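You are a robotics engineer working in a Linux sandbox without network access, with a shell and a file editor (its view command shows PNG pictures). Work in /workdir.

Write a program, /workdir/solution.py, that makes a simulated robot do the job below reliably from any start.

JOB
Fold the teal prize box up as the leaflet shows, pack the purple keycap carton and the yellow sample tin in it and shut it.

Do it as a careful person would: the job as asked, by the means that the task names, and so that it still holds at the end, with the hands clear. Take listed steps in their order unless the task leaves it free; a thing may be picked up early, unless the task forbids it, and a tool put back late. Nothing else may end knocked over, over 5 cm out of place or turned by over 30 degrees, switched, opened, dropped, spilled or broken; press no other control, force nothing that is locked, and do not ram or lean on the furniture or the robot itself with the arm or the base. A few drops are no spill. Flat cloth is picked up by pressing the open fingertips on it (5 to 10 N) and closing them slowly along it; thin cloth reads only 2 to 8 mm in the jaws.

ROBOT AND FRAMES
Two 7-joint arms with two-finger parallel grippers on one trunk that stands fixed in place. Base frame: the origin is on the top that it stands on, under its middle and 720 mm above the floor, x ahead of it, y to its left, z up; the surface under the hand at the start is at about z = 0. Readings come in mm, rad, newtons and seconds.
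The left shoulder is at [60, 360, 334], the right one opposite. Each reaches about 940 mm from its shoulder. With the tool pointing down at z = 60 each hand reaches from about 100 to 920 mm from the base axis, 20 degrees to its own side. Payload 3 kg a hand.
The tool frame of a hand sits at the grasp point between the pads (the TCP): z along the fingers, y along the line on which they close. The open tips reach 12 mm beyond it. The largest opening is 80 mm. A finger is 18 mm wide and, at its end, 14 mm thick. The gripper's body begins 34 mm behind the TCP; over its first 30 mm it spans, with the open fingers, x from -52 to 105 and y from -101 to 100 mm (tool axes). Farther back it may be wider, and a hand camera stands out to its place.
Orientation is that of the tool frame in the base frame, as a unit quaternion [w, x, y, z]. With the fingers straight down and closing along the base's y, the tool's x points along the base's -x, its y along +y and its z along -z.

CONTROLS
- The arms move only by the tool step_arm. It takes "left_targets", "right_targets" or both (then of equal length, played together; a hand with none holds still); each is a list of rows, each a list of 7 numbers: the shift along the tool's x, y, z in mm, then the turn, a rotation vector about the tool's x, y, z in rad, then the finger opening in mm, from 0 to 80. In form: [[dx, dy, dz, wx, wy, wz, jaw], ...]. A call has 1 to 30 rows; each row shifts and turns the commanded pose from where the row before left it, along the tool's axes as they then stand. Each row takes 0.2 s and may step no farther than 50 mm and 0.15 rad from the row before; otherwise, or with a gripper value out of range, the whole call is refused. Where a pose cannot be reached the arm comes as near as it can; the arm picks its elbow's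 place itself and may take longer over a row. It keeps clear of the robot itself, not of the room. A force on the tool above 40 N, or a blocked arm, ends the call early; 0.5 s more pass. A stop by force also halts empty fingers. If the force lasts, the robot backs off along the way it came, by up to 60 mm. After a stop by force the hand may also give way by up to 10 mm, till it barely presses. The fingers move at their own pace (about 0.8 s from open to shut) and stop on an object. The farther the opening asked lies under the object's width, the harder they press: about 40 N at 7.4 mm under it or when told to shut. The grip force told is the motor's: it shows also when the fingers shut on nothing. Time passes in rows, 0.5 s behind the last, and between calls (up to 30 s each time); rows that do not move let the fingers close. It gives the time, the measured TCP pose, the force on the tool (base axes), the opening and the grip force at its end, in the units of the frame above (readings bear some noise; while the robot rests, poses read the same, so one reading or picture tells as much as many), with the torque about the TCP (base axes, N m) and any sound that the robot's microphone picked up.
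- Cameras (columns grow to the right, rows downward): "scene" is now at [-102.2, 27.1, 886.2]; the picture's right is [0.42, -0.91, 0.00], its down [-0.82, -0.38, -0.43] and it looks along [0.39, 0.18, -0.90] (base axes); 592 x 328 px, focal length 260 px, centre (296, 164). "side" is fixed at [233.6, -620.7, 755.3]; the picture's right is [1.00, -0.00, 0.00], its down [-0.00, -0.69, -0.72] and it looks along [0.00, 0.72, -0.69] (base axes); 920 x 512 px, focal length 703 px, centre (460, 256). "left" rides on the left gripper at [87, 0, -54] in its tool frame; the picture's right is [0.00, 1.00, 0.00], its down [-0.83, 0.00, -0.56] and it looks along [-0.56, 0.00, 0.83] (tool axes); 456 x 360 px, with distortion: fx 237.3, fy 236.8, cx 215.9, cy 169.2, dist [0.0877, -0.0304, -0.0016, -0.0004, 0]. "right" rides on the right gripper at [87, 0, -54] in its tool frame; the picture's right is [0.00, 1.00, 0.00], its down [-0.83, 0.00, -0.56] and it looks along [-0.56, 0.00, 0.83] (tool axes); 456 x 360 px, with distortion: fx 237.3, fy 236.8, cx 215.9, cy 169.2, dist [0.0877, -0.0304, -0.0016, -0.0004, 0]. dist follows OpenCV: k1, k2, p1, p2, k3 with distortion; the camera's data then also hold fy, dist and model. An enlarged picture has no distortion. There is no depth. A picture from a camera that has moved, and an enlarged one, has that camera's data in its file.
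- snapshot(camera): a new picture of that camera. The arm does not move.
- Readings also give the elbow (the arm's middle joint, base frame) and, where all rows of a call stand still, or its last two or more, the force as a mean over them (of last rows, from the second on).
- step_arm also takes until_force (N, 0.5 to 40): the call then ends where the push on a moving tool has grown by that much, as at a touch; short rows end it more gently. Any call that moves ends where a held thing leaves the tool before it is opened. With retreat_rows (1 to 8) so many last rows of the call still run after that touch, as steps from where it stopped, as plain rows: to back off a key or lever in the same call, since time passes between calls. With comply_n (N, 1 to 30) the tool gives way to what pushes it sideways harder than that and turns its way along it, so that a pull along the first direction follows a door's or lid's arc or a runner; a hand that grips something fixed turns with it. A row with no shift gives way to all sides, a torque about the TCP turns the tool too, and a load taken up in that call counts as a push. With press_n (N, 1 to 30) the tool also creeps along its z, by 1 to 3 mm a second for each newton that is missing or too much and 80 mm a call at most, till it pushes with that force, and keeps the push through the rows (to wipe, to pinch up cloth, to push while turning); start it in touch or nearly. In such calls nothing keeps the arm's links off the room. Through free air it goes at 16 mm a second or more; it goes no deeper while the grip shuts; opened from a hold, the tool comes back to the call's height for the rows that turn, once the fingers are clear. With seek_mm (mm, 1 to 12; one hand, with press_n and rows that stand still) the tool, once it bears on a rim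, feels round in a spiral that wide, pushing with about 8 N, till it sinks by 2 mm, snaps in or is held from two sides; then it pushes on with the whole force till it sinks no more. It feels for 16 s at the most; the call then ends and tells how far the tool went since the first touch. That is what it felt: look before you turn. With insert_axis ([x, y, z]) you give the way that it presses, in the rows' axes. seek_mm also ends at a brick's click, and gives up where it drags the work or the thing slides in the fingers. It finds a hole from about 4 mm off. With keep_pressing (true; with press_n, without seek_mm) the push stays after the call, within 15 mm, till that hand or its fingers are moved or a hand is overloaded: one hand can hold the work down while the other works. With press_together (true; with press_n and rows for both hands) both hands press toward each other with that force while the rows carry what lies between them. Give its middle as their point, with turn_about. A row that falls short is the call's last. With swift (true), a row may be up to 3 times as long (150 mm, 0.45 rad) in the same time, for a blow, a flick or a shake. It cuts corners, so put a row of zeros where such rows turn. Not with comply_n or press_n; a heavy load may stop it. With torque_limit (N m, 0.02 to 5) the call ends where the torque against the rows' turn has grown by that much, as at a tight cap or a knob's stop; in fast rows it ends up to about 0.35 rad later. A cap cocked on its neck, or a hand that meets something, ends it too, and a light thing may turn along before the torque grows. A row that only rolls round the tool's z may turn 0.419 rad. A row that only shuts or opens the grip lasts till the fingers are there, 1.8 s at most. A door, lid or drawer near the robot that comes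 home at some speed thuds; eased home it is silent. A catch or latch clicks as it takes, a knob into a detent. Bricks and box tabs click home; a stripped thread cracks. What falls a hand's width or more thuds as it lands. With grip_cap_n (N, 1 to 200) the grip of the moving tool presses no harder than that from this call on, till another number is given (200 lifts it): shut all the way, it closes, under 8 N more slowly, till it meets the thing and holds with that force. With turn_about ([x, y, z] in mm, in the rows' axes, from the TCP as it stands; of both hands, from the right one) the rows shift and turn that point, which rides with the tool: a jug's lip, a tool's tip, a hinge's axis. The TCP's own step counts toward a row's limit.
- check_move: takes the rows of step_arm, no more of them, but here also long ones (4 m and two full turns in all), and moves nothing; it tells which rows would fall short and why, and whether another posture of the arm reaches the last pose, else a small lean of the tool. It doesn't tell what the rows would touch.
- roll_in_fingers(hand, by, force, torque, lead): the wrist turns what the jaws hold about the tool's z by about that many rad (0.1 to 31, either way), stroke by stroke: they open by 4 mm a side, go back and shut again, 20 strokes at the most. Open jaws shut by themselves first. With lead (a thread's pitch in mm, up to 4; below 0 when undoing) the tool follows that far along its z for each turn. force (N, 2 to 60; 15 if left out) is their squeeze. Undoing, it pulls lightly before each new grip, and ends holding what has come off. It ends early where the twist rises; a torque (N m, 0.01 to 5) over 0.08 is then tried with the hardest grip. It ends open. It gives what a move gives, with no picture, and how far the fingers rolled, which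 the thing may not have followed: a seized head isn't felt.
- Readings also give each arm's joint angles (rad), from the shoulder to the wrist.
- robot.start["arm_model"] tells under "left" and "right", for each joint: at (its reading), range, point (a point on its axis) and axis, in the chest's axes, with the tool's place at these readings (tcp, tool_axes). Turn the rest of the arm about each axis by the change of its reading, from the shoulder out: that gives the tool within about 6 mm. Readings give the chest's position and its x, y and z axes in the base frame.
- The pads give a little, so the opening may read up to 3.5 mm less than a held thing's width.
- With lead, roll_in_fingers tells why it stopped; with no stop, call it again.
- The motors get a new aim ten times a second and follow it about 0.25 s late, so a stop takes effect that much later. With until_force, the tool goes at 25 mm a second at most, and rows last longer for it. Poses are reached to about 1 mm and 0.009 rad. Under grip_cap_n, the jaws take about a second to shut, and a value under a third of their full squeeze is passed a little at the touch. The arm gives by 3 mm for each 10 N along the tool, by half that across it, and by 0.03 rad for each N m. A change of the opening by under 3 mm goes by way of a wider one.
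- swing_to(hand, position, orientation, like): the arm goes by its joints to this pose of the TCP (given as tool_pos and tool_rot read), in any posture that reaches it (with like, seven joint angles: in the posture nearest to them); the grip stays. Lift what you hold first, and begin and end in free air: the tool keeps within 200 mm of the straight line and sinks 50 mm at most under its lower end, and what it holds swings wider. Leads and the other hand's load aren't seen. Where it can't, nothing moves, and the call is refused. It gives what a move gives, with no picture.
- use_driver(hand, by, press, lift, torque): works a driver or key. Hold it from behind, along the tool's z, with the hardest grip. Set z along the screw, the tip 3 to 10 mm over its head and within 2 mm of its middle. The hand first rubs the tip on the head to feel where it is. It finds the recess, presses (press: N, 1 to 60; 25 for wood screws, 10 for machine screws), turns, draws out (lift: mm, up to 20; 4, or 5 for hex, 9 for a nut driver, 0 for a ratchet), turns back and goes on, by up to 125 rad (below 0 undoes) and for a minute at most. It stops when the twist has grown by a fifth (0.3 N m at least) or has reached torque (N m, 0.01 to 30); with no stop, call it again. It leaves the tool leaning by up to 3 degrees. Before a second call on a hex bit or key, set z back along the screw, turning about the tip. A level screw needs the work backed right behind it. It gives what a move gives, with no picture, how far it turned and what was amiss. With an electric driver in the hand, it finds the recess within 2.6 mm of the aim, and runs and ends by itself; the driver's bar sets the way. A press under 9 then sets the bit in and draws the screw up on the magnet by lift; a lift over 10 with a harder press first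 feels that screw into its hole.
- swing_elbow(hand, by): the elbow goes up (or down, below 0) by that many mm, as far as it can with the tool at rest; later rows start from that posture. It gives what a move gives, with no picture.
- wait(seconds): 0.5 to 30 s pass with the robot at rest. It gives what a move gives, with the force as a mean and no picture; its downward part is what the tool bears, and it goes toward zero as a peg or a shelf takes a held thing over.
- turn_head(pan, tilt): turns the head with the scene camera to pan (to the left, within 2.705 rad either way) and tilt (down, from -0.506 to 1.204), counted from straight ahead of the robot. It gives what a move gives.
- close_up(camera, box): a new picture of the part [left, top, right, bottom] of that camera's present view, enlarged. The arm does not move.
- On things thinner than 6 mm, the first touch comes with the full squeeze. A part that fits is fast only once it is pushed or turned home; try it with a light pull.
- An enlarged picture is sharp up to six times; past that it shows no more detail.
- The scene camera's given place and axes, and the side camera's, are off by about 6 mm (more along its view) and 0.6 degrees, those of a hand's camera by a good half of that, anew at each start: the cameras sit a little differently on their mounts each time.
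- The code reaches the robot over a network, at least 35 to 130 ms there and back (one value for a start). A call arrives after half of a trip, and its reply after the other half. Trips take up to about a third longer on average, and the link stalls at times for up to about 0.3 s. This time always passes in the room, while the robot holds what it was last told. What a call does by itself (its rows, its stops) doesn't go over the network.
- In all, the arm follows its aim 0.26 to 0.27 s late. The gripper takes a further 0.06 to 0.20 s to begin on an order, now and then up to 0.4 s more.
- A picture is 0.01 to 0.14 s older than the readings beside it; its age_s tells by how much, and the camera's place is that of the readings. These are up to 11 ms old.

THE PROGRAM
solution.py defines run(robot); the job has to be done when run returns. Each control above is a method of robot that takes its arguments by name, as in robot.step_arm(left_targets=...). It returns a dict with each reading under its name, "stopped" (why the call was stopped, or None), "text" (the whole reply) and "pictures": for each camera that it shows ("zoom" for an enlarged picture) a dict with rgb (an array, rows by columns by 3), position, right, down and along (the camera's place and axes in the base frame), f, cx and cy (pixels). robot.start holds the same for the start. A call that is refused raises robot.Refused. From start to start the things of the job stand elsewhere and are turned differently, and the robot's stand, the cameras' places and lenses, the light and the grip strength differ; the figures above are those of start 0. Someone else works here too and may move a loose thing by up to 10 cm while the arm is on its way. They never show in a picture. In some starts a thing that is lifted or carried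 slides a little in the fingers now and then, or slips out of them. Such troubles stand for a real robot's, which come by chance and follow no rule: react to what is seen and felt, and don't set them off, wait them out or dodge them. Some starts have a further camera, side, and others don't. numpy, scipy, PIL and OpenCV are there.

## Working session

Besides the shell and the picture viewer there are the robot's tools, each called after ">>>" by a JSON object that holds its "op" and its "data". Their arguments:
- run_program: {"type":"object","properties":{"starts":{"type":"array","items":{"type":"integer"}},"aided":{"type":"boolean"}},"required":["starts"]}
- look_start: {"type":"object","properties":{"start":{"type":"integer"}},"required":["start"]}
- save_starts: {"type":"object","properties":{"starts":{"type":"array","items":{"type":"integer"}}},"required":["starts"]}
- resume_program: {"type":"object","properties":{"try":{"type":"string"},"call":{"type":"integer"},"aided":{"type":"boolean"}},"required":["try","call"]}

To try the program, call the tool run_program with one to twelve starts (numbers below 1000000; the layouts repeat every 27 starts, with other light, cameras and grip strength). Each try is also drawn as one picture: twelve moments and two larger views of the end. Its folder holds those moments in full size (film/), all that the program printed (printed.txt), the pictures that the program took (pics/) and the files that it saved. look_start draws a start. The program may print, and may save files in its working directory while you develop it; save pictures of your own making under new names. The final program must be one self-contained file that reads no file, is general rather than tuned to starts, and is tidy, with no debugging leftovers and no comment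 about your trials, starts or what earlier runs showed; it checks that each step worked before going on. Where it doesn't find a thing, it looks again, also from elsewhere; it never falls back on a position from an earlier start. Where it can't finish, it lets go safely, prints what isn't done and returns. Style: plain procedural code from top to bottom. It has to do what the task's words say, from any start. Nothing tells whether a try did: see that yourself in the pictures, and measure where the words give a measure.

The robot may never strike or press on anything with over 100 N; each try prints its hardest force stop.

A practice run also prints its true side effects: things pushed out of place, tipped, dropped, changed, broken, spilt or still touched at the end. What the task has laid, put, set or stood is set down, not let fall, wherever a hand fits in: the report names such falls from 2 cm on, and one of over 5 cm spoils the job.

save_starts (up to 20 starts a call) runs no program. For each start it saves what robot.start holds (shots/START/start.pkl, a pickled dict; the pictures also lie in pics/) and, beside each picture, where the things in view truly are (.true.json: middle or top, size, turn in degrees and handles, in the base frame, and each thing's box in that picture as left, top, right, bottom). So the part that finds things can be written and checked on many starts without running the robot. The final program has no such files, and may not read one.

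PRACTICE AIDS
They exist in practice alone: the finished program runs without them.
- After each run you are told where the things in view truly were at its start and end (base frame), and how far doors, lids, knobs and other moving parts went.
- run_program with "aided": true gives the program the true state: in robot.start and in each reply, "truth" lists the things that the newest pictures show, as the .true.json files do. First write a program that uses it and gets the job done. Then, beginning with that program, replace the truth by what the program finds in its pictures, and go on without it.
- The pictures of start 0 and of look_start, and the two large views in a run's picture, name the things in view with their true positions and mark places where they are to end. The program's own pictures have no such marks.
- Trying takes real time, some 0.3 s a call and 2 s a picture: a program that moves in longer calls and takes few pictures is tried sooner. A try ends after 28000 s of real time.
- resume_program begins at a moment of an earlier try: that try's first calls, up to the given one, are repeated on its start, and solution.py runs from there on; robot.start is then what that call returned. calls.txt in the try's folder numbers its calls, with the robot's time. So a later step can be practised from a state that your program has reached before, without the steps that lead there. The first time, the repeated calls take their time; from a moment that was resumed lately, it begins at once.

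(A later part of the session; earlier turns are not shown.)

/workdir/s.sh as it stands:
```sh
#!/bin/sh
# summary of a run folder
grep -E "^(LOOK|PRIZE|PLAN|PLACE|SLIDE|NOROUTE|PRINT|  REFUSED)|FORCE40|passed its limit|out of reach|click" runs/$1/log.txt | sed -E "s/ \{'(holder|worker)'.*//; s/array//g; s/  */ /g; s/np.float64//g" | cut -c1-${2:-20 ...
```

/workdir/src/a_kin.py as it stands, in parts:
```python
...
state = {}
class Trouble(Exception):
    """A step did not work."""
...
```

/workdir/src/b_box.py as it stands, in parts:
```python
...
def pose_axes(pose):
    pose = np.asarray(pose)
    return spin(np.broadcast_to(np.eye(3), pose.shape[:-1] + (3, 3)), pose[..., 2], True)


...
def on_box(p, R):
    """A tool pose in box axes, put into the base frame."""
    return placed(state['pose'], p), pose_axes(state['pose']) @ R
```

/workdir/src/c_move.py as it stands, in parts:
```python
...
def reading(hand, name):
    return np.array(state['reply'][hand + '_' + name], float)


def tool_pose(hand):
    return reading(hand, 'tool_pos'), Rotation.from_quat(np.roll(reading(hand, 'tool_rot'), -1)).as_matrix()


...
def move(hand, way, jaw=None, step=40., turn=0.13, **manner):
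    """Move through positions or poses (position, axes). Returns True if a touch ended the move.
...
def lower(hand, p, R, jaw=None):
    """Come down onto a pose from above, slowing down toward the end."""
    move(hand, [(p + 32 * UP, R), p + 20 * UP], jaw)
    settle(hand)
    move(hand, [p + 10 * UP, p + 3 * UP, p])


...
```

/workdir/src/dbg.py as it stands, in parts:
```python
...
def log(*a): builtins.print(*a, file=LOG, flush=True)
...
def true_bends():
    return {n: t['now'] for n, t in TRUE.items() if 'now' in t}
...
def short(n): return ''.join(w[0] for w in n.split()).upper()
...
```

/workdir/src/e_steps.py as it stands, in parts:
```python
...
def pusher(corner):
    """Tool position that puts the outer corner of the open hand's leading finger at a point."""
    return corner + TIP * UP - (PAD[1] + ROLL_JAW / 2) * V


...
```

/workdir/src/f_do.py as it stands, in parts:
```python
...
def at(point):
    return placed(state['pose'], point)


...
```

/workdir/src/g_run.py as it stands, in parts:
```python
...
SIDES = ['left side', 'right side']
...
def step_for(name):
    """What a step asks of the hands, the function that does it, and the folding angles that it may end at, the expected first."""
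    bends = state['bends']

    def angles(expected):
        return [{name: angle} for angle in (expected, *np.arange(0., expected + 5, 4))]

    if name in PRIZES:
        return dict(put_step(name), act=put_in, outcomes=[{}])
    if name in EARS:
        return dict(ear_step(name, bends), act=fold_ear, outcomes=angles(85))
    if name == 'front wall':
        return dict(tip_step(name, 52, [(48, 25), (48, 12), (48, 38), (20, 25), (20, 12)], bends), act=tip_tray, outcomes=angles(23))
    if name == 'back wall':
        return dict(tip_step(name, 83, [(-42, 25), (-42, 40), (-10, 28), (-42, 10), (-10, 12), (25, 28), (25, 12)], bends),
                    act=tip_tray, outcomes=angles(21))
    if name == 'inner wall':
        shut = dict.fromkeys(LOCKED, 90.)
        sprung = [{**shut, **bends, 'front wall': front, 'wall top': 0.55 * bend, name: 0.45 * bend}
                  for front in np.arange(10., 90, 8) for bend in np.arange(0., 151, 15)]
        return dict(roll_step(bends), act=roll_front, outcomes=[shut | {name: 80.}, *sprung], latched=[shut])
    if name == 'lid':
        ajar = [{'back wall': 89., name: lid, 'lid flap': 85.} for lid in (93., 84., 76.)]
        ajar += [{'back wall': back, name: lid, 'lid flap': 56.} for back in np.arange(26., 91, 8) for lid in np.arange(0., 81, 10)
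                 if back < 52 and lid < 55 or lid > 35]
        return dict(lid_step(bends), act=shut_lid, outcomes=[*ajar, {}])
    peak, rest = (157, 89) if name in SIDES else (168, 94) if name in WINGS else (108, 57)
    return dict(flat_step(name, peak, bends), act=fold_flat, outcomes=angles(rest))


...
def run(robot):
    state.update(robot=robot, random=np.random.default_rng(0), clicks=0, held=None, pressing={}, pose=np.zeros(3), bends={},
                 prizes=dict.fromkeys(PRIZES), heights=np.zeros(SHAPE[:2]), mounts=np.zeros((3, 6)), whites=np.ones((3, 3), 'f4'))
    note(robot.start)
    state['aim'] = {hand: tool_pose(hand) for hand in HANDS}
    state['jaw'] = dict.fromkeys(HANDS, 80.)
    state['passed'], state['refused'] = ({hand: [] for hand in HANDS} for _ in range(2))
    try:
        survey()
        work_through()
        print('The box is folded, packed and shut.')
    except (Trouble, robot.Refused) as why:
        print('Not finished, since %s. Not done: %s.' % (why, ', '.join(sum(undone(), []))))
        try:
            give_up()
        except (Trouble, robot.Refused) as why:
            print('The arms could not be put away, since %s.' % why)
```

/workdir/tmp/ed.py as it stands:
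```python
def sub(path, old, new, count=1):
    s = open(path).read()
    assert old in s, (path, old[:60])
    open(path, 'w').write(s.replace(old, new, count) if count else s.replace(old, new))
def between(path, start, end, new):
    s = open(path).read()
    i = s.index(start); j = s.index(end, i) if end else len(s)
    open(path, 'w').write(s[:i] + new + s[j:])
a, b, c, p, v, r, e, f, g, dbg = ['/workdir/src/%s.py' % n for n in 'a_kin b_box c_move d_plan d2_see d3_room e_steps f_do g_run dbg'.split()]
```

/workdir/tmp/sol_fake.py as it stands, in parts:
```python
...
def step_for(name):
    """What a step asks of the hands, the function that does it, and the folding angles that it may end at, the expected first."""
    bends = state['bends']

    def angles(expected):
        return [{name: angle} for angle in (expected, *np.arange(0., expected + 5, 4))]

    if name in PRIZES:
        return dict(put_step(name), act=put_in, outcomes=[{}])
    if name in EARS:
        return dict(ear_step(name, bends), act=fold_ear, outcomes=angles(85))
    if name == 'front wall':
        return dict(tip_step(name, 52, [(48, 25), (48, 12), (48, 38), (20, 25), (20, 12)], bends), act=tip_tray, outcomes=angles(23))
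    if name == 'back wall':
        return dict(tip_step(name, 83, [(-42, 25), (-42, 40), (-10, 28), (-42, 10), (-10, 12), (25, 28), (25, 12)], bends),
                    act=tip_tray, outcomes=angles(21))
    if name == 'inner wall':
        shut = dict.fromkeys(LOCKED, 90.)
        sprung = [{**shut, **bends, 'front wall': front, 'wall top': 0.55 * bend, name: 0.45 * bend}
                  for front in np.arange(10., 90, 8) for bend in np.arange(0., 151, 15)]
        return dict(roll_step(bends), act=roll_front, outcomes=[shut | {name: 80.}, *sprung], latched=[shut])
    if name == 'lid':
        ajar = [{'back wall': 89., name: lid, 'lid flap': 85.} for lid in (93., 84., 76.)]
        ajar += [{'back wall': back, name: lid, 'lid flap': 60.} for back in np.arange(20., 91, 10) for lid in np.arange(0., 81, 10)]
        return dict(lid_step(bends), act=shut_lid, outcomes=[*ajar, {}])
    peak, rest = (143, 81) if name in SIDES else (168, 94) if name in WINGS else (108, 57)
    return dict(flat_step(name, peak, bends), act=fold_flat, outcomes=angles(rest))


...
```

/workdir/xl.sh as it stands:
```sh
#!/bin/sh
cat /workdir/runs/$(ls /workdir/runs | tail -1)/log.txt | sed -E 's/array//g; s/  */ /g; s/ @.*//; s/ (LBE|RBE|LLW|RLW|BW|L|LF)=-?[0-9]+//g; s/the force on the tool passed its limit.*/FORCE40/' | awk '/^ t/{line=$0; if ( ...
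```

```bash
cd /workdir; cat mk.sh; cat src/x_roll.py; sed -n 1,30p src/x_common.py | cut -c1-220; awk '{print}' runs/078_start64/calls.txt | sed -n '1,3p'; grep -n " 88[89]\.\| 89[0-9]\." runs/078_start64/calls.txt | cut -c1-140
```

```text
#!/bin/sh
cd /workdir/src; cat a_kin.py b_box.py c_move.py d_plan.py d2_see.py d3_room.py e_steps.py f_do.py g_run.py dbg.py $1 > ../solution.py; python3 -m py_compile ../solution.py


def setup(robot):
    state.update(robot=robot, random=np.random.default_rng(0), clicks=0, held=None, pose=np.zeros(3), bends={},
                 prizes={}, heights=np.zeros(SHAPE[:2]), mounts=np.zeros((3, 6)), whites=np.ones((3, 3), 'f4'))
    note(robot.start)
    state['aim'] = {hand: tool_pose(hand) for hand in HANDS}
    state['jaw'] = {hand: float(np.clip(round(reading(hand, 'opening').item()), 0, 80)) for hand in HANDS}
    state['passed'], state['refused'] = ({hand: [] for hand in HANDS} for _ in range(2))
    for c in CAMERAS: absorb(robot.snapshot(camera=c))
    state['pose'] = true_pose(); state['bends'] = true_bends()


def matching(step):
    def off(hand, o):
        p, R = on_box(*o['keys'][0]); return np.linalg.norm((p - aim(hand)[0])[:2]) + 100 * np.abs(R - aim(hand)[1]).sum()
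    plan = {}
    for name in ('holder', 'worker'):
        cands = [(h, o) for h in HANDS for o in step[name] if name == 'holder' or h != plan['holder']['hand'] and o['shift'][0] * plan['holder']['keys'][1][0][0] < 0]
        hand, o = min(cands, key=lambda x: off(*x)); plan[name] = dict(o, hand=hand); log(name, hand, off(hand, o))
    return plan


def run(robot):
    global travel, check_box
    setup(robot); ang('start')
    state['pose'] = state['pose'] + pose_axes(state['pose']) @ ERR
    state['bends']['front wall'] = max(state['bends']['front wall'], 16)
    plan = matching(roll_step(state['bends']))
    travel = check_box = lambda *a: None
    for role in plan.values(): role['q'] = [HOME]
    try:
        take_places(plan); roll_front(plan); leave_places(plan)
    except Trouble as why:
        print(why); back_off()
    note(robot.wait(seconds=1)); log([reading(h, 'mean force') for h in HANDS]); ang('end')


def begin(robot, start):
    import json
    state['robot'] = robot
    note(robot.start)
    state['aim'] = {hand: tool_pose(hand) for hand in HANDS}
    state['jaw'] = {hand: float(np.clip(round(reading(hand, 'opening').item()), 0, 80)) for hand in HANDS}
    things = {}
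    for c in ['scene', 'side', 'left', 'right']:
        for t in json.load(open(f'/workdir/shots/{start}/pics/000_{c}.true.json'))['things']: things[t['name']] = t
    map_room(*true_room(things, FAMILY[start])); state['things'] = things; state['start'] = start
    state['bends'] = true_bends()
    state['pose'] = np.array([*things['teal prize box']['centre'][:2], np.radians(things['teal prize box']['yaw'])])
    if '' in TRUE: state['pose'] = true_pose()


def see(cam='scene'):
    state.setdefault('cams', {})[cam] = note(state['robot'].snapshot(camera=cam))['pictures'][cam]
    state['pose'] = true_pose(); state['bends'].update(true_bends())
    if cam == 'scene' and 'side' in state['cams']: see('side')
    else: ang('SEE')


def find_place(steps, limit=500):
    effort, before, room = pose_graph(state['bends'])
    free = np.nonzero((room > 10) & np.isfinite(effort))[0]
    free = np.random.default_rng(0).permutation(free)[:limit]
    total = np.full(len(free), 99.)
    for step in steps:
1 1.8 s step_arm
2 3.2 s step_arm
3 5.6 s swing_to
423:423 889.4 s step_arm
424:424 889.5 s snapshot
425:425 889.7 s snapshot
426:426 891.0 s step_arm
427:427 892.4 s step_arm
428:428 894.5 s step_arm
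429:429 896.3 s step_arm
430:430 897.3 s step_arm
431:431 898.6 s step_arm
432:432 899.6 s step_arm
```

```bash
cd /workdir; PYTHONPATH=tmp python3 - <<'E'
from ed import *
sub(g, "(157, 89) if name in SIDES", "(143, 81) if name in SIDES")
sub('src/x_roll.py', "held=None, pose", "held=None, pressing={}, pose")
E
cat src/x_roll.py > src/x_jam.py; cat >> src/x_jam.py <<'E'

ERR = np.array([2., -1., 0.])
def fine(tag):
    b = true_bends(); hand = state['w']
    log('  *', tag, ' '.join('%s=%.1f' % (short(n), b[n]) for n in ('front wall', 'wall top', 'inner wall', 'right side', 'right front ear', 'right back ear', 'left front ear')),
        'F', pose_axes(state['pose']).T @ reading(hand, 'contact_force'), 'at', (tool_pose(hand)[0] - state['pose'] * [1, 1, 0]) @ pose_axes(state['pose']))

def roll_front(plan):
    role = plan['worker']
    hand, R = role['hand'], on_box(*role['keys'][1])[1]; state['w'] = hand
    arc = [pusher(np.array([0, -55 + 37 * np.cos(a), 57 - 37 * np.sin(a)])) for a in np.radians(np.arange(0, 53, 4))]
    way = list(at(np.array([*role['way'], *arc]) + role['shift']))
    lower(hand, way[0], R)
    move(hand, [way[0] + k * (way[1] - way[0]) for k in (0.3, 0.6)])
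    move(hand, way[1:16]); fine(15)
    for i in range(16, len(way) - 10, 3):
        move(hand, way[i:i + 3]); fine(i + 2)
    raise Trouble('end')
E
./mk.sh x_jam.py
```

```text
(no output)
```

>>> {"op": "resume_program", "data": {"try": "078_start64", "call": 423, "aided": true}}

```text
start 64: the program ran to its end; ended at 899 s after 11 calls; force stops 4, the hardest at 40 N; side effects: none; picture: runs/079_start64/film.png
truly, at the start (base frame, mm): teal prize box middle [97.0, -170.0, 2.0], turned -103.0 degrees; purple keycap carton middle [42.0, 192.0, 16.0], turned 11.0 degrees; teal prize box inside top [99.0, -170.0, 3.0], turned -103.0 degrees; yellow sample tin middle [122.0, 207.0, 16.0], turned 11.0 degrees; leaflet middle [617.0, -123.0, 133.0], turned -86.0 degrees; folded purple t-shirt middle [371.0, -681.0, 31.0], turned -89.0 degrees; teal t-shirt middle [606.0, -689.0, 28.0]; teal prize box lid flap middle [384.0, -236.0, 2.0], turned to -0.0 degrees (shut 90.0, open 0.0); folded purple t-shirt middle [364.0, -676.0, 10.0], turned -91.0 degrees; teal prize box right lid wing middle [273.0, -319.0, 2.0], turned to 0.0 degrees (shut 90.0, open 0.0); orange t-shirt middle [358.0, 269.0, 28.0]; teal prize box lid middle [293.0, -215.0, 2.0], turned to -0.0 degrees (shut 90.0, open 0.0); teal prize box right back ear middle [171.0, -306.0, 2.0], turned to 0.0 degrees (shut 90.0, open 0.0)
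truly, at the end (base frame, mm): teal prize box middle [194.0, -152.0, 2.0], turned 177.0 degrees; purple keycap carton middle [42.0, 192.0, 16.0], turned 11.0 degrees; teal prize box inside top [194.0, -154.0, 3.0], turned 177.0 degrees; yellow sample tin middle [122.0, 207.0, 16.0], turned 11.0 degrees; teal prize box left back ear middle [305.0, -260.0, 2.0], turned to 0.1 degrees (shut 90.0, open 0.0); teal prize box left side middle [310.0, -158.0, 2.0], turned to 0.0 degrees (shut 90.0, open 0.0); teal prize box back wall middle [189.0, -255.0, 2.0], turned to -0.0 degrees (shut 90.0, open 0.0); teal prize box inner wall middle [201.0, 10.0, 2.0], turned to 0.0 degrees (shut 90.0, open 0.0); prizes board middle [83.0, 187.0, 4.0], turned 11.0 degrees; teal prize box wall top middle [200.0, -19.0, 2.0], turned to 0.3 degrees (shut 90.0, open 0.0); teal prize box left lid wing middle [289.0, -361.0, 2.0], turned to 0.0 degrees (shut 90.0, open 0.0); teal prize box right front ear middle [82.0, -45.0, 2.0], turned to 0.1 degrees (shut 90.0, open 0.0); teal prize box front wall middle [198.0, -49.0, 2.0], turned to 0.0 degrees (shut 90.0, open 0.0); teal prize box left front ear middle [314.0, -55.0, 2.0], turned to 0.1 degrees (shut 90.0, open 0.0); teal prize box lid middle [184.0, -353.0, 2.0], turned to 0.0 degrees (shut 90.0, open 0.0); teal prize box right back ear middle [73.0, -249.0, 2.0], turned to 0.0 degrees (shut 90.0, open 0.0)
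truly, parts that move: teal prize box lid flap turns from 90 (shut) to 0 (open) degrees: -0 at the start, -0 to 0.3 on the way, 0.2 at the end; teal prize box right lid wing turns from 90 (shut) to 0 (open) degrees: 0 at the start, 0 to 0 on the way, 0 at the end; teal prize box lid turns from 90 (shut) to 0 (open) degrees: -0 at the start, -0 to 0.1 on the way, 0 at the end; teal prize box right back ear turns from 90 (shut) to 0 (open) degrees: 0 at the start, 0 to 0.1 on the way, 0 at the end; teal prize box left lid wing turns from 90 (shut) to 0 (open) degrees: 0 at the start, 0 to 0.1 on the way, 0 at the end; teal prize box left back ear turns from 90 (shut) to 0 (open) degrees: 0 at the start, 0 to 0.1 on the way, 0.1 at the end; teal prize box back wall turns from 90 (shut) to 0 (open) degrees: -0 at the start, -0.1 to -0 on the way, -0 at the end; teal prize box left side turns from 90 (shut) to 0 (open) degrees: -0 at the start, -0.1 to 0.1 on the way, 0 at the end
the right hand did not get hold of the card
```

```bash
cd /workdir; grep -n "143, 81" src/g_run.py; ls src; for r in 076_start28 077_start67 076_start46 076_start47 077_start64; do echo $r $(grep -n "PLAN inner wall\|SLIDE" runs/$r/log.txt | awk -F: '/PLAN/{exit} {n++} END{print "slides before:",n}') $(grep -A14 "PLAN inner wall" runs/$r/log.txt | grep -B1 "hover" | head -1 | cut -c1-12); grep "^SLIDE\|^PLAN" runs/$r/log.txt | head -10 | cut -c1-22 | tr '\n' '|'; echo; done
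```

```text
45:    peak, rest = (143, 81) if name in SIDES else (168, 94) if name in WINGS else (108, 57)
a_kin.py
b_box.py
c_move.py
d2_see.py
d3_room.py
d_plan.py
dbg.py
e_steps.py
f_do.py
g_run.py
truth_room.py
x_common.py
x_exp.py
x_jam.py
x_roll.py
x_sab.py
076_start28 slides before: 3 t661 r [ -
SLIDE left [ 99. 203. |PLAN right side 8 t 91|SLIDE right right side|PLAN left side 21 t 20|PLAN left back ear 20 |SLIDE left right side |PLAN right back ear 22|PLAN left front ear 21|PLAN right front ear 2|PLAN front wall 12 t 5|
077_start67 slides before: 5 t708 l [
PLAN left side 17 t 44|SLIDE left left side 6|PLAN right side 11 t 1|SLIDE left left side 4|PLAN left front ear 20|PLAN right front ear 1|PLAN left back ear 16 |SLIDE left right side |PLAN right back ear 21|SLIDE left right side |
076_start46 slides before: 5 t676 r [ -
PLAN left side 14 t 41|SLIDE right left side |PLAN right side 14 t 1|PLAN right front ear 2|PLAN left front ear 19|SLIDE right left side |PLAN left back ear 19 |SLIDE right left side |SLIDE right right side|PLAN right back ear 18|
076_start47 slides before: 5 t698 l [ -
SLIDE left [-116. -102|PLAN left side 12 t 84|SLIDE right left side |PLAN right side 17 t 1|SLIDE right left side |PLAN left front ear 22|PLAN left back ear 20 |SLIDE right left side |PLAN right front ear 1|PLAN right back ear 16|
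077_start64 slides before: 7 t769 r [
SLIDE left [-99. 203. |SLIDE left [-116.  102|PLAN left side 20 t 13|SLIDE left left side 7|PLAN right side 18 t 2|PLAN left back ear 16 |PLAN right front ear 2|SLIDE left left side 5|PLAN left front ear 22|SLIDE left left side 1|
```

```bash
cd /workdir; cat > src/x_jam.py <<'E'


class Done(BaseException): pass
def fine(tag):
    b = true_bends(); hand = state['w']
    log('  *', tag, ' '.join('%s=%.1f' % (short(n), b[n]) for n in ('front wall', 'wall top', 'inner wall', state['s'] + ' side', state['s'] + ' front ear', state['s'] + ' back ear')),
        'F', pose_axes(state['pose']).T @ reading(hand, 'contact_force'), 'at', (tool_pose(hand)[0] - state['pose'] * [1, 1, 0]) @ pose_axes(state['pose']))

def roll_front(plan):
    role = plan['worker']
    hand, R = role['hand'], on_box(*role['keys'][1])[1]; state['w'] = hand; state['s'] = 'left' if plan['holder']['keys'][1][0][0] > 0 else 'right'
    arc = [pusher(np.array([0, -55 + 37 * np.cos(a), 57 - 37 * np.sin(a)])) for a in np.radians(np.arange(0, 53, 4))]
    way = list(at(np.array([*role['way'], *arc]) + role['shift']))
    lower(hand, way[0], R)
    move(hand, [way[0] + k * (way[1] - way[0]) for k in (0.3, 0.6)])
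    move(hand, way[1:16]); fine(15)
    for i in range(16, len(way) - 6, 3):
        move(hand, way[i:i + 3]); fine(i + 2)
    raise Done
_run = run
def run(robot):
    try: _run(robot)
    except Done: pass
E
./mk.sh x_jam.py
```

```text
(no output)
```

>>> {"op": "run_program", "data": {"starts": [28,46,64], "aided": true}}

```text
start 28: the program ran to its end; ended at 772 s after 424 calls; force stops 0; side effects: prize box inner is still touched; prize box right side is still touched; picture: runs/080_start28/film.png
truly, at the start (base frame, mm): teal prize box middle [97.0, 168.0, 2.0], turned -80.0 degrees; purple keycap carton middle [176.0, 603.0, 16.0], turned 175.0 degrees; teal prize box inside top [98.0, 168.0, 3.0], turned -80.0 degrees; yellow sample tin middle [94.0, 610.0, 16.0], turned 175.0 degrees; leaflet middle [619.0, 151.0, 133.0], turned -90.0 degrees; prizes board middle [137.0, 619.0, 4.0], turned 175.0 degrees; teal prize box lid flap middle [387.0, 217.0, 2.0], turned to -0.0 degrees (shut 90.0, open 0.0); teal prize box right lid wing middle [316.0, 98.0, 2.0], turned to 0.0 degrees (shut 90.0, open 0.0); teal prize box lid middle [295.0, 201.0, 2.0], turned to -0.0 degrees (shut 90.0, open 0.0); orange t-shirt middle [358.0, 668.0, 28.0]; teal prize box right back ear middle [217.0, 70.0, 2.0], turned to 0.0 degrees (shut 90.0, open 0.0)
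truly, at the end (base frame, mm): teal prize box middle [319.0, 160.0, 1.0], turned 28.0 degrees; purple keycap carton middle [176.0, 603.0, 16.0], turned 175.0 degrees; teal prize box inside top [318.0, 161.0, 3.0], turned 28.0 degrees; yellow sample tin middle [94.0, 610.0, 16.0], turned 175.0 degrees; teal prize box left front ear middle [298.0, 72.0, 27.0], turned to 100.4 degrees (shut 90.0, open 0.0); teal prize box right back ear middle [336.0, 256.0, 28.0], turned to 83.7 degrees (shut 90.0, open 0.0); teal prize box wall top middle [353.0, 96.0, 55.0], turned to 88.6 degrees (shut 90.0, open 0.0); teal prize box right side middle [398.0, 202.0, 28.0], turned to 90.0 degrees (shut 90.0, open 0.0); teal prize box inner wall middle [340.0, 121.0, 46.0], turned to 20.7 degrees (shut 90.0, open 0.0); teal prize box front wall middle [355.0, 93.0, 28.0], turned to 90.6 degrees (shut 90.0, open 0.0); teal prize box left side middle [241.0, 118.0, 28.0], turned to 91.5 degrees (shut 90.0, open 0.0); teal prize box back wall middle [270.0, 251.0, 2.0], turned to 0.2 degrees (shut 90.0, open 0.0); teal prize box right front ear middle [406.0, 125.0, 28.0], turned to 93.0 degrees (shut 90.0, open 0.0); teal prize box left back ear middle [230.0, 199.0, 27.0], turned to 84.1 degrees (shut 90.0, open 0.0); teal prize box right lid wing middle [315.0, 390.0, 2.0], turned to 0.3 degrees (shut 90.0, open 0.0); teal prize box lid middle [224.0, 337.0, 2.0], turned to -0.2 degrees (shut 90.0, open 0.0)
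truly, parts that move: teal prize box lid flap turns from 90 (shut) to 0 (open) degrees: -0 at the start, -0 to 0.2 on the way, 0.1 at the end; teal prize box right lid wing turns from 90 (shut) to 0 (open) degrees: 0 at the start, 0 to 0.4 on the way, 0.3 at the end; teal prize box lid turns from 90 (shut) to 0 (open) degrees: -0 at the start, -0.4 to 0.8 on the way, -0.2 at the end; teal prize box right back ear turns from 90 (shut) to 0 (open) degrees: 0 at the start, -7.1 to 143.7 on the way, 83.7 at the end; teal prize box left lid wing turns from 90 (shut) to 0 (open) degrees: 0 at the start, 0 to 0.2 on the way, 0.2 at the end; teal prize box left back ear turns from 90 (shut) to 0 (open) degrees: 0 at the start, -6.4 to 145.4 on the way, 84.1 at the end; teal prize box back wall turns from 90 (shut) to 0 (open) degrees: -0 at the start, -1.6 to 0.3 on the way, 0.2 at the end; teal prize box right side turns from 90 (shut) to 0 (open) degrees: -0 at the start, -0 to 138.1 on the way, 90 at the end

start 46: the program ran to its end; ended at 657 s after 353 calls; force stops 0; side effects: prize box inner is still touched; prize box left side is still touched; picture: runs/080_start46/film.png
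truly, at the start (base frame, mm): teal prize box middle [233.0, 226.0, 2.0], turned 100.0 degrees; purple keycap carton middle [417.0, -23.0, 16.0], turned 126.0 degrees; teal prize box inside top [231.0, 226.0, 3.0], turned 100.0 degrees; yellow sample tin middle [369.0, 43.0, 16.0], turned 126.0 degrees; prizes board middle [403.0, 16.0, 4.0], turned 126.0 degrees; teal prize box right front ear middle [313.0, 359.0, 2.0], turned to -0.0 degrees (shut 90.0, open 0.0); teal prize box left front ear middle [355.0, 131.0, 2.0], turned to -0.0 degrees (shut 90.0, open 0.0); orange t-shirt middle [361.0, -231.0, 28.0]; teal prize box inner wall middle [393.0, 256.0, 2.0], turned to 0.0 degrees (shut 90.0, open 0.0); teal prize box wall top middle [364.0, 250.0, 2.0], turned to -0.0 degrees (shut 90.0, open 0.0); teal prize box front wall middle [334.0, 245.0, 2.0], turned to -0.0 degrees (shut 90.0, open 0.0); teal prize box right side middle [212.0, 341.0, 2.0], turned to -0.0 degrees (shut 90.0, open 0.0)
truly, at the end (base frame, mm): teal prize box middle [349.0, 238.0, 2.0], turned -48.0 degrees; purple keycap carton middle [417.0, -23.0, 16.0], turned 126.0 degrees; teal prize box inside top [350.0, 239.0, 3.0], turned -48.0 degrees; yellow sample tin middle [369.0, 43.0, 16.0], turned 126.0 degrees; teal prize box right front ear middle [337.0, 144.0, 29.0], turned to 92.6 degrees (shut 90.0, open 0.0); teal prize box left back ear middle [365.0, 334.0, 28.0], turned to 83.7 degrees (shut 90.0, open 0.0); teal prize box wall top middle [295.0, 189.0, 56.0], turned to 72.6 degrees (shut 90.0, open 0.0); teal prize box left side middle [289.0, 305.0, 28.0], turned to 89.5 degrees (shut 90.0, open 0.0); teal prize box front wall middle [292.0, 187.0, 28.0], turned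 to 89.7 degrees (shut 90.0, open 0.0); teal prize box inner wall middle [312.0, 204.0, 40.0], turned to 57.0 degrees (shut 90.0, open 0.0); teal prize box right side middle [410.0, 171.0, 28.0], turned to 87.4 degrees (shut 90.0, open 0.0); teal prize box back wall middle [426.0, 307.0, 2.0], turned to 0.2 degrees (shut 90.0, open 0.0); teal prize box left front ear middle [254.0, 234.0, 28.0], turned to 89.6 degrees (shut 90.0, open 0.0); teal prize box right back ear middle [447.0, 243.0, 29.0], turned to 85.1 degrees (shut 90.0, open 0.0); prizes board middle [403.0, 16.0, 4.0], turned 126.0 degrees; teal prize box left lid wing middle [431.0, 453.0, 0.0], turned to 0.5 degrees (shut 90.0, open 0.0)
truly, parts that move: teal prize box right front ear turns from 90 (shut) to 0 (open) degrees: -0 at the start, -8.5 to 143.3 on the way, 92.6 at the end; teal prize box left front ear turns from 90 (shut) to 0 (open) degrees: -0 at the start, -7.9 to 146.8 on the way, 89.6 at the end; teal prize box inner wall turns from 90 (shut) to 0 (open) degrees: 0 at the start, 0 to 57 on the way, 57 at the end; teal prize box wall top turns from 90 (shut) to 0 (open) degrees: -0 at the start, -0.5 to 72.6 on the way, 72.6 at the end; teal prize box front wall turns from 90 (shut) to 0 (open) degrees: -0 at the start, -0.1 to 91.3 on the way, 89.7 at the end; teal prize box right side turns from 90 (shut) to 0 (open) degrees: -0 at the start, -0 to 138.8 on the way, 87.4 at the end; teal prize box left side turns from 90 (shut) to 0 (open) degrees: -0 at the start, -0 to 138.5 on the way, 89.5 at the end; teal prize box left back ear turns from 90 (shut) to 0 (open) degrees: 0 at the start, -7.8 to 144 on the way, 83.7 at the end

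start 64: the program ran to its end; ended at 778 s after 410 calls; force stops 0; side effects: prize box inner is still touched; prize box left side is still touched; picture: runs/080_start64/film.png
truly, at the start (base frame, mm): teal prize box middle [97.0, -170.0, 2.0], turned -103.0 degrees; purple keycap carton middle [42.0, 192.0, 16.0], turned 11.0 degrees; teal prize box inside top [99.0, -170.0, 3.0], turned -103.0 degrees; yellow sample tin middle [122.0, 207.0, 16.0], turned 11.0 degrees; leaflet middle [617.0, -123.0, 133.0], turned -86.0 degrees; folded purple t-shirt middle [371.0, -681.0, 31.0], turned -89.0 degrees; teal t-shirt middle [606.0, -689.0, 28.0]; teal prize box lid flap middle [384.0, -236.0, 2.0], turned to -0.0 degrees (shut 90.0, open 0.0); folded purple t-shirt middle [364.0, -676.0, 10.0], turned -91.0 degrees; teal prize box right lid wing middle [273.0, -319.0, 2.0], turned to 0.0 degrees (shut 90.0, open 0.0); orange t-shirt middle [358.0, 269.0, 28.0]; teal prize box lid middle [293.0, -215.0, 2.0], turned to -0.0 degrees (shut 90.0, open 0.0); teal prize box right back ear middle [171.0, -306.0, 2.0], turned to 0.0 degrees (shut 90.0, open 0.0)
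truly, at the end (base frame, mm): teal prize box middle [278.0, -186.0, 1.0], turned -166.0 degrees; purple keycap carton middle [42.0, 192.0, 16.0], turned 11.0 degrees; teal prize box inside top [278.0, -188.0, 3.0], turned -166.0 degrees; yellow sample tin middle [122.0, 207.0, 16.0], turned 11.0 degrees; teal prize box right front ear middle [198.0, -132.0, 32.0], turned to 92.5 degrees (shut 90.0, open 0.0); teal prize box left back ear middle [355.0, -245.0, 28.0], turned to 84.6 degrees (shut 90.0, open 0.0); teal prize box wall top middle [259.0, -114.0, 58.0], turned to 29.9 degrees (shut 90.0, open 0.0); teal prize box left side middle [365.0, -164.0, 28.0], turned to 89.7 degrees (shut 90.0, open 0.0); teal prize box inner wall middle [265.0, -137.0, 46.0], turned to 92.4 degrees (shut 90.0, open 0.0); teal prize box front wall middle [259.0, -112.0, 28.0], turned to 90.7 degrees (shut 90.0, open 0.0); teal prize box right side middle [188.0, -209.0, 28.0], turned to 82.7 degrees (shut 90.0, open 0.0); teal prize box back wall middle [303.0, -286.0, 2.0], turned to 0.2 degrees (shut 90.0, open 0.0); teal prize box left front ear middle [319.0, -103.0, 28.0], turned to 96.5 degrees (shut 90.0, open 0.0); teal prize box right back ear middle [235.0, -276.0, 31.0], turned to 83.7 degrees (shut 90.0, open 0.0); teal prize box left lid wing middle [430.0, -358.0, 2.0], turned to 0.2 degrees (shut 90.0, open 0.0); teal prize box lid middle [327.0, -381.0, 2.0], turned to -0.2 degrees (shut 90.0, open 0.0)
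truly, parts that move: teal prize box lid flap turns from 90 (shut) to 0 (open) degrees: -0 at the start, -0 to 0.2 on the way, 0.2 at the end; teal prize box right lid wing turns from 90 (shut) to 0 (open) degrees: 0 at the start, 0 to 0.2 on the way, 0.2 at the end; teal prize box lid turns from 90 (shut) to 0 (open) degrees: -0 at the start, -0.5 to 0.6 on the way, -0.2 at the end; teal prize box right back ear turns from 90 (shut) to 0 (open) degrees: 0 at the start, -12.4 to 144.2 on the way, 83.7 at the end; teal prize box left lid wing turns from 90 (shut) to 0 (open) degrees: 0 at the start, 0 to 0.2 on the way, 0.2 at the end; teal prize box left back ear turns from 90 (shut) to 0 (open) degrees: 0 at the start, -5.4 to 145 on the way, 84.6 at the end; teal prize box back wall turns from 90 (shut) to 0 (open) degrees: -0 at the start, -1.6 to 0.3 on the way, 0.2 at the end; teal prize box left side turns from 90 (shut) to 0 (open) degrees: -0 at the start, -0 to 137.3 on the way, 89.7 at the end
```

```bash
cd /workdir; for s in 28 46 64; do echo == $s; grep '^  \*' runs/080_start$s/log.txt | sed -E 's/ +/ /g' | cut -c1-140; done
```

```text
== 28
 * 15 FW=63.2 WT=9.0 IW=8.1 LS=76.0 LFE=82.5 LBE=84.2 F [ 1.4 -2.2 2.2] at [ -60.5 -159. 100.3]
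 * 18 FW=73.1 WT=9.0 IW=8.1 LS=76.0 LFE=84.5 LBE=84.2 F [ 1.5 -0.3 1.4] at [ -60.7 -140.3 105.1]
 * 21 FW=84.3 WT=7.3 IW=6.3 LS=76.0 LFE=87.9 LBE=84.2 F [ 1.1 -1.2 1. ] at [ -60.1 -122.2 107. ]
 * 24 FW=90.5 WT=8.3 IW=6.8 LS=76.0 LFE=91.5 LBE=84.1 F [ 0.6 -1.6 0.2] at [ -60.2 -110.7 106.4]
 * 27 FW=90.5 WT=12.8 IW=10.6 LS=76.0 LFE=92.3 LBE=84.1 F [ 1.6 -2.1 2.2] at [ -60.6 -105.3 104.7]
 * 30 FW=90.7 WT=18.3 IW=12.6 LS=76.0 LFE=93.4 LBE=84.1 F [-0.8 -5.3 2.7] at [-61. -99.5 102.9]
 * 33 FW=90.9 WT=25.9 IW=12.7 LS=76.2 LFE=95.3 LBE=84.1 F [-2.2 -6.1 0.7] at [-61.4 -92.3 101.3]
 * 36 FW=91.1 WT=34.6 IW=12.6 LS=77.0 LFE=97.9 LBE=84.1 F [-0.8 -2.7 0.5] at [-61.2 -83.4 99.4]
 * 39 FW=91.1 WT=44.2 IW=12.6 LS=78.1 LFE=100.4 LBE=84.1 F [-0.6 -4.6 0.4] at [-60.7 -76.4 94.7]
 * 42 FW=91.1 WT=53.8 IW=12.6 LS=80.1 LFE=102.7 LBE=84.1 F [ 1.3 -2.7 1.8] at [-60.3 -68.7 89.2]
 * 45 FW=91.1 WT=63.1 IW=12.6 LS=82.5 LFE=104.9 LBE=84.1 F [ 0.7 -3.6 2.5] at [-60.5 -64.2 81.5]
 * 48 FW=91.0 WT=71.7 IW=13.1 LS=85.3 LFE=106.8 LBE=84.1 F [ 0.3 -1.5 3.1] at [-60.4 -62.8 73.3]
 * 51 FW=90.8 WT=78.3 IW=12.6 LS=87.6 LFE=105.6 LBE=84.1 F [-0.4 -1.6 3.8] at [-60.4 -62.6 68.4]
 * 54 FW=90.7 WT=88.6 IW=12.1 LS=90.9 LFE=102.6 LBE=84.1 F [ 0.5 -0.7 3.9] at [-60.2 -62.9 61.7]
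 * 57 FW=90.6 WT=88.6 IW=20.5 LS=91.5 LFE=100.5 LBE=84.1 F [-1.2 1.6 10.2] at [-60.2 -64.5 56.4]
== 46
 * 15 FW=62.9 WT=7.9 IW=7.1 RS=81.0 RFE=83.5 RBE=85.1 F [ 1.5 -1.9 1.7] at [ 60.3 -154. 102.5]
 * 18 FW=71.2 WT=9.7 IW=8.8 RS=80.4 RFE=85.3 RBE=85.1 F [ 0.5 -2.6 3. ] at [ 59.8 -134.7 106.8]
 * 21 FW=83.0 WT=7.6 IW=6.6 RS=80.1 RFE=88.0 RBE=85.1 F [ 0.5 -0.9 1.7] at [ 60.3 -118.7 106.7]
 * 24 FW=88.8 WT=7.3 IW=6.3 RS=80.1 RFE=89.3 RBE=85.1 F [-0.3 -0.5 1.2] at [ 60.6 -109.5 105.7]
 * 27 FW=90.5 WT=9.7 IW=7.9 RS=80.1 RFE=91.2 RBE=85.1 F [-0.8 -0.8 2.4] at [ 60.4 -104.4 104.6]
 * 30 FW=90.6 WT=14.4 IW=11.6 RS=80.1 RFE=91.9 RBE=85.1 F [ 2.1 -4.3 0.7] at [ 61.5 -97.6 103.1]
 * 33 FW=90.8 WT=22.8 IW=12.5 RS=80.1 RFE=93.3 RBE=85.1 F [ 3.6 -4.1 0.9] at [ 61.9 -89.4 101.3]
 * 36 FW=91.0 WT=34.7 IW=12.5 RS=80.1 RFE=95.4 RBE=85.1 F [ 2.3 -3.7 1.4] at [ 61.5 -81.6 96.8]
 * 39 FW=91.1 WT=43.1 IW=12.3 RS=80.1 RFE=97.3 RBE=85.1 F [-0.7 -4.1 0.3] at [ 61.4 -74.5 92.5]
 * 42 FW=91.3 WT=45.5 IW=21.4 RS=80.5 RFE=98.0 RBE=85.1 F [ 0.4 -6.3 2.7] at [ 60.9 -67.1 86.7]
 * 45 FW=91.2 WT=46.6 IW=31.7 RS=81.3 RFE=97.9 RBE=85.1 F [ 0.3 -5. 3.7] at [ 60.8 -64.6 79.5]
 * 48 FW=91.1 WT=54.6 IW=31.9 RS=83.0 RFE=98.5 RBE=85.1 F [ 0.3 -1.5 3.1] at [ 60.7 -62.6 73.1]
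 * 51 FW=91.1 WT=57.8 IW=36.4 RS=84.2 RFE=98.5 RBE=85.1 F [ 2. -3.6 9.3] at [ 60.6 -62.2 68.8]
 * 54 FW=90.6 WT=58.3 IW=56.1 RS=85.3 RFE=94.7 RBE=85.1 F [-1. -0.7 5.2] at [ 60.5 -63.1 59.7]
 * 57 FW=89.8 WT=72.6 IW=57.0 RS=87.4 RFE=92.7 RBE=85.1 F [0.7 1.6 4.7] at [ 60.9 -66.5 52.2]
== 64
 * 15 FW=63.6 WT=9.4 IW=8.5 RS=78.6 RFE=82.5 RBE=83.7 F [ 0. -2. 1.5] at [ 60.2 -154.5 101.7]
 * 18 FW=74.6 WT=9.0 IW=8.1 RS=78.4 RFE=85.6 RBE=83.7 F [ 0.7 -1.5 0.9] at [ 60.3 -134.7 105.9]
 * 21 FW=85.3 WT=7.5 IW=6.5 RS=78.4 RFE=88.4 RBE=83.7 F [-0.1 -1.5 1.8] at [ 59.9 -117.9 106.3]
 * 24 FW=90.5 WT=8.0 IW=6.5 RS=78.4 RFE=91.2 RBE=83.7 F [-0.3 -3.6 -0.5] at [ 59.8 -108.7 105.5]
 * 27 FW=90.5 WT=12.0 IW=9.8 RS=78.4 RFE=91.8 RBE=83.7 F [ 0.2 -3.3 2. ] at [ 59.8 -103.9 104.2]
 * 30 FW=90.7 WT=17.1 IW=12.4 RS=78.4 RFE=92.8 RBE=83.7 F [ 2.3 -4.3 -0.4] at [ 60.4 -97.6 102.6]
 * 33 FW=90.9 WT=26.8 IW=12.4 RS=78.4 RFE=94.6 RBE=83.7 F [ 3. -4.5 0.5] at [ 60.8 -90.2 100.3]
 * 36 FW=91.0 WT=36.5 IW=12.3 RS=78.4 RFE=96.6 RBE=83.7 F [ 1.5 -4.3 -0.3] at [ 60. -81.4 97.7]
 * 39 FW=91.2 WT=37.9 IW=17.5 RS=78.7 RFE=97.3 RBE=83.7 F [ 1.1 -5.4 1.8] at [ 61.4 -73.9 94. ]
 * 42 FW=91.2 WT=36.3 IW=31.8 RS=79.2 RFE=97.1 RBE=83.7 F [ 1.6 -4.7 2.7] at [ 60. -66. 88.]
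 * 45 FW=91.2 WT=35.7 IW=44.2 RS=79.7 RFE=96.8 RBE=83.7 F [ 0. -5.1 3.1] at [ 60.1 -63.4 79.6]
 * 48 FW=91.2 WT=35.9 IW=54.0 RS=80.3 RFE=96.5 RBE=83.7 F [ 0. -3.6 6. ] at [ 60.1 -61.7 73.1]
 * 51 FW=91.2 WT=34.1 IW=62.9 RS=80.9 RFE=96.0 RBE=83.7 F [ 0.4 -4.9 8.9] at [ 59.9 -60.7 68.8]
 * 54 FW=90.8 WT=28.0 IW=84.7 RS=81.8 RFE=93.1 RBE=83.7 F [ 1.1 -1. 9.2] at [ 59.8 -62.3 61. ]
 * 57 FW=90.7 WT=29.8 IW=92.2 RS=82.7 RFE=92.5 RBE=83.7 F [ 0.4 0. 11.4] at [ 59.9 -63.8 55.4]
```

```bash
cd /workdir; for s in 67 31 49; do echo == $s; grep -n -B4 "^PRINT \(lid\|back wall\)" runs/078_start$s/log.txt | sed -E 's/ +/ /g; s/the force on the tool passed.*/F40/' | cut -c1-170;  done; grep -h "passed its limit at\|short by" runs/078_start{67,31,49}/full.txt | cut -c1-150; echo == 62; ./s.sh 078_start62 150 | grep -v "^LOOK.*park" | tail -7; grep -n "PLAN left lid wing" runs/078_start62/log.txt | cut -c1-60
```

```text
== 67
814- t1443 r [ 0.6 -81.1 67.7] e [ 0.6 -1. 0. ] F [-1.9 -0.9 15.8] j 55.3 
815- t1445 l [ -0.5 298.6 26.8] e [0. 0. 0.] F [-0.1 -0.3 -0.3] j 0.2 STOP row 6 (left hand): F40
816- t1447 r [ 1. -81.7 66.8] e [ 0.3 -0.4 0. ] F [-4. -0.3 15.1] j 55.3 
817- t1448 l [ 0.3 296.1 26.4] e [0. 0. 0.] F [-0. -0.4 0.6] j 0.2 STOP row 1 (left hand): F40
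818:PRINT lid: the left hand was stopped, fell short or lost its hold
== 31
954- t1812 l [-22.1 -80.3 67.1] e [-0.1 -0.1 0. ] F [ 1.6 -0.3 15.7] j 55.8 
955- t1814 r [ 0.7 291.5 27. ] e [0. 0. 0.] F [-1.3 0.5 0.1] j 9.2 STOP row 6 (right hand): F40
956- t1816 l [-22.4 -81.1 67.4] e [0. 0. 0.] F [ 1.2 -2. 13.9] j 55.2 
957- t1816 r [ 0.4 289.5 27.4] e [0. 0. 0.] F [ 0.2 -0.6 0.4] j 0.0 STOP row 1 (right hand): F40
958:PRINT lid: the right hand was stopped, fell short or lost its hold
== 49
488- t899 l [-89.8 107.6 127.1] e [-0.3 0.4 2.4] F [ 0.3 -1.1 5.3] j 2.7 
489- > tipped BW=18 FW=89 IW=90 LBE=82 LFE=90 LS=90 L=21 RBE=78 RFE=90 RLW=1 RS=89 WT=89 @[[262, 89, 68], 163, 39] 
490- t902 l [-88.7 12.9 111.9] e [ 0.8 -0.7 0.1] F [ 0.2 0.5 -0.5] j 2.7 
491- t904 l [-91.1 -43.4 60.4] e [0. 0. 0.] F [-0.2 0.5 4.3] j 2.7 STOP row 9 (left hand): F40
492:PRINT back wall: the left hand was stopped, fell short or lost its hold
stopped in row 3 (right hand): the force on the tool passed its limit at 46 N (the readings are from after the stop); the commanded pose is now the me
stopped in row 6 (left hand): the force on the tool passed its limit at 40 N (the readings are from after the stop); the commanded pose is now the mea
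stopped in row 1 (left hand): the force on the tool passed its limit at 40 N (the readings are from after the stop); the commanded pose is now the mea
stopped in row 2 (right hand): the force on the tool passed its limit at 40 N (the readings are from after the stop); the commanded pose is now the me
stopped in row 6 (right hand): the force on the tool passed its limit at 40 N (the readings are from after the stop); the commanded pose is now the me
stopped in row 1 (right hand): the force on the tool passed its limit at 40 N (the readings are from after the stop); the commanded pose is now the me
stopped in row 5 (right hand): the force on the tool passed its limit at 41 N (the readings are from after the stop); the commanded pose is now the me
stopped in row 9 (left hand): the force on the tool passed its limit at 41 N (the readings are from after the stop); the commanded pose is now the mea
stopped in row 9 (left hand): the force on the tool passed its limit at 40 N (the readings are from after the stop); the commanded pose is now the mea
== 62
SLIDE left right side 12 [ 140. -120. -80.]
LOOK 47 hover pic 73 share 0.97 len 924 moved [-2.6 1.5 -1.3] err [-3.1 1.5 -0.8] 
SLIDE right left side 2 [ 140. -120. -80.]
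LOOK 49 hover pic 75 share 0.95 len 784 moved [ 0.3 -0. 0.5] err [2.4 1. 1. ] 
PLAN left lid wing 7 t 1067.7 [ 161.2 -108.3 -73.2]
LOOK 51 hover pic 78 share 0.94 len 924 moved [-3. -1.3 -0.6] err [-1.4 -0.6 -0.8] 
PRINT Not finished, since the box is not to be found. Not done: left lid wing, right lid wing, lid flap, purple keycap carton, yellow sample tin, lid.
572:PLAN left lid wing 7 t 1067.7 [ 161.2 -108.3  -73.2] {'h
```

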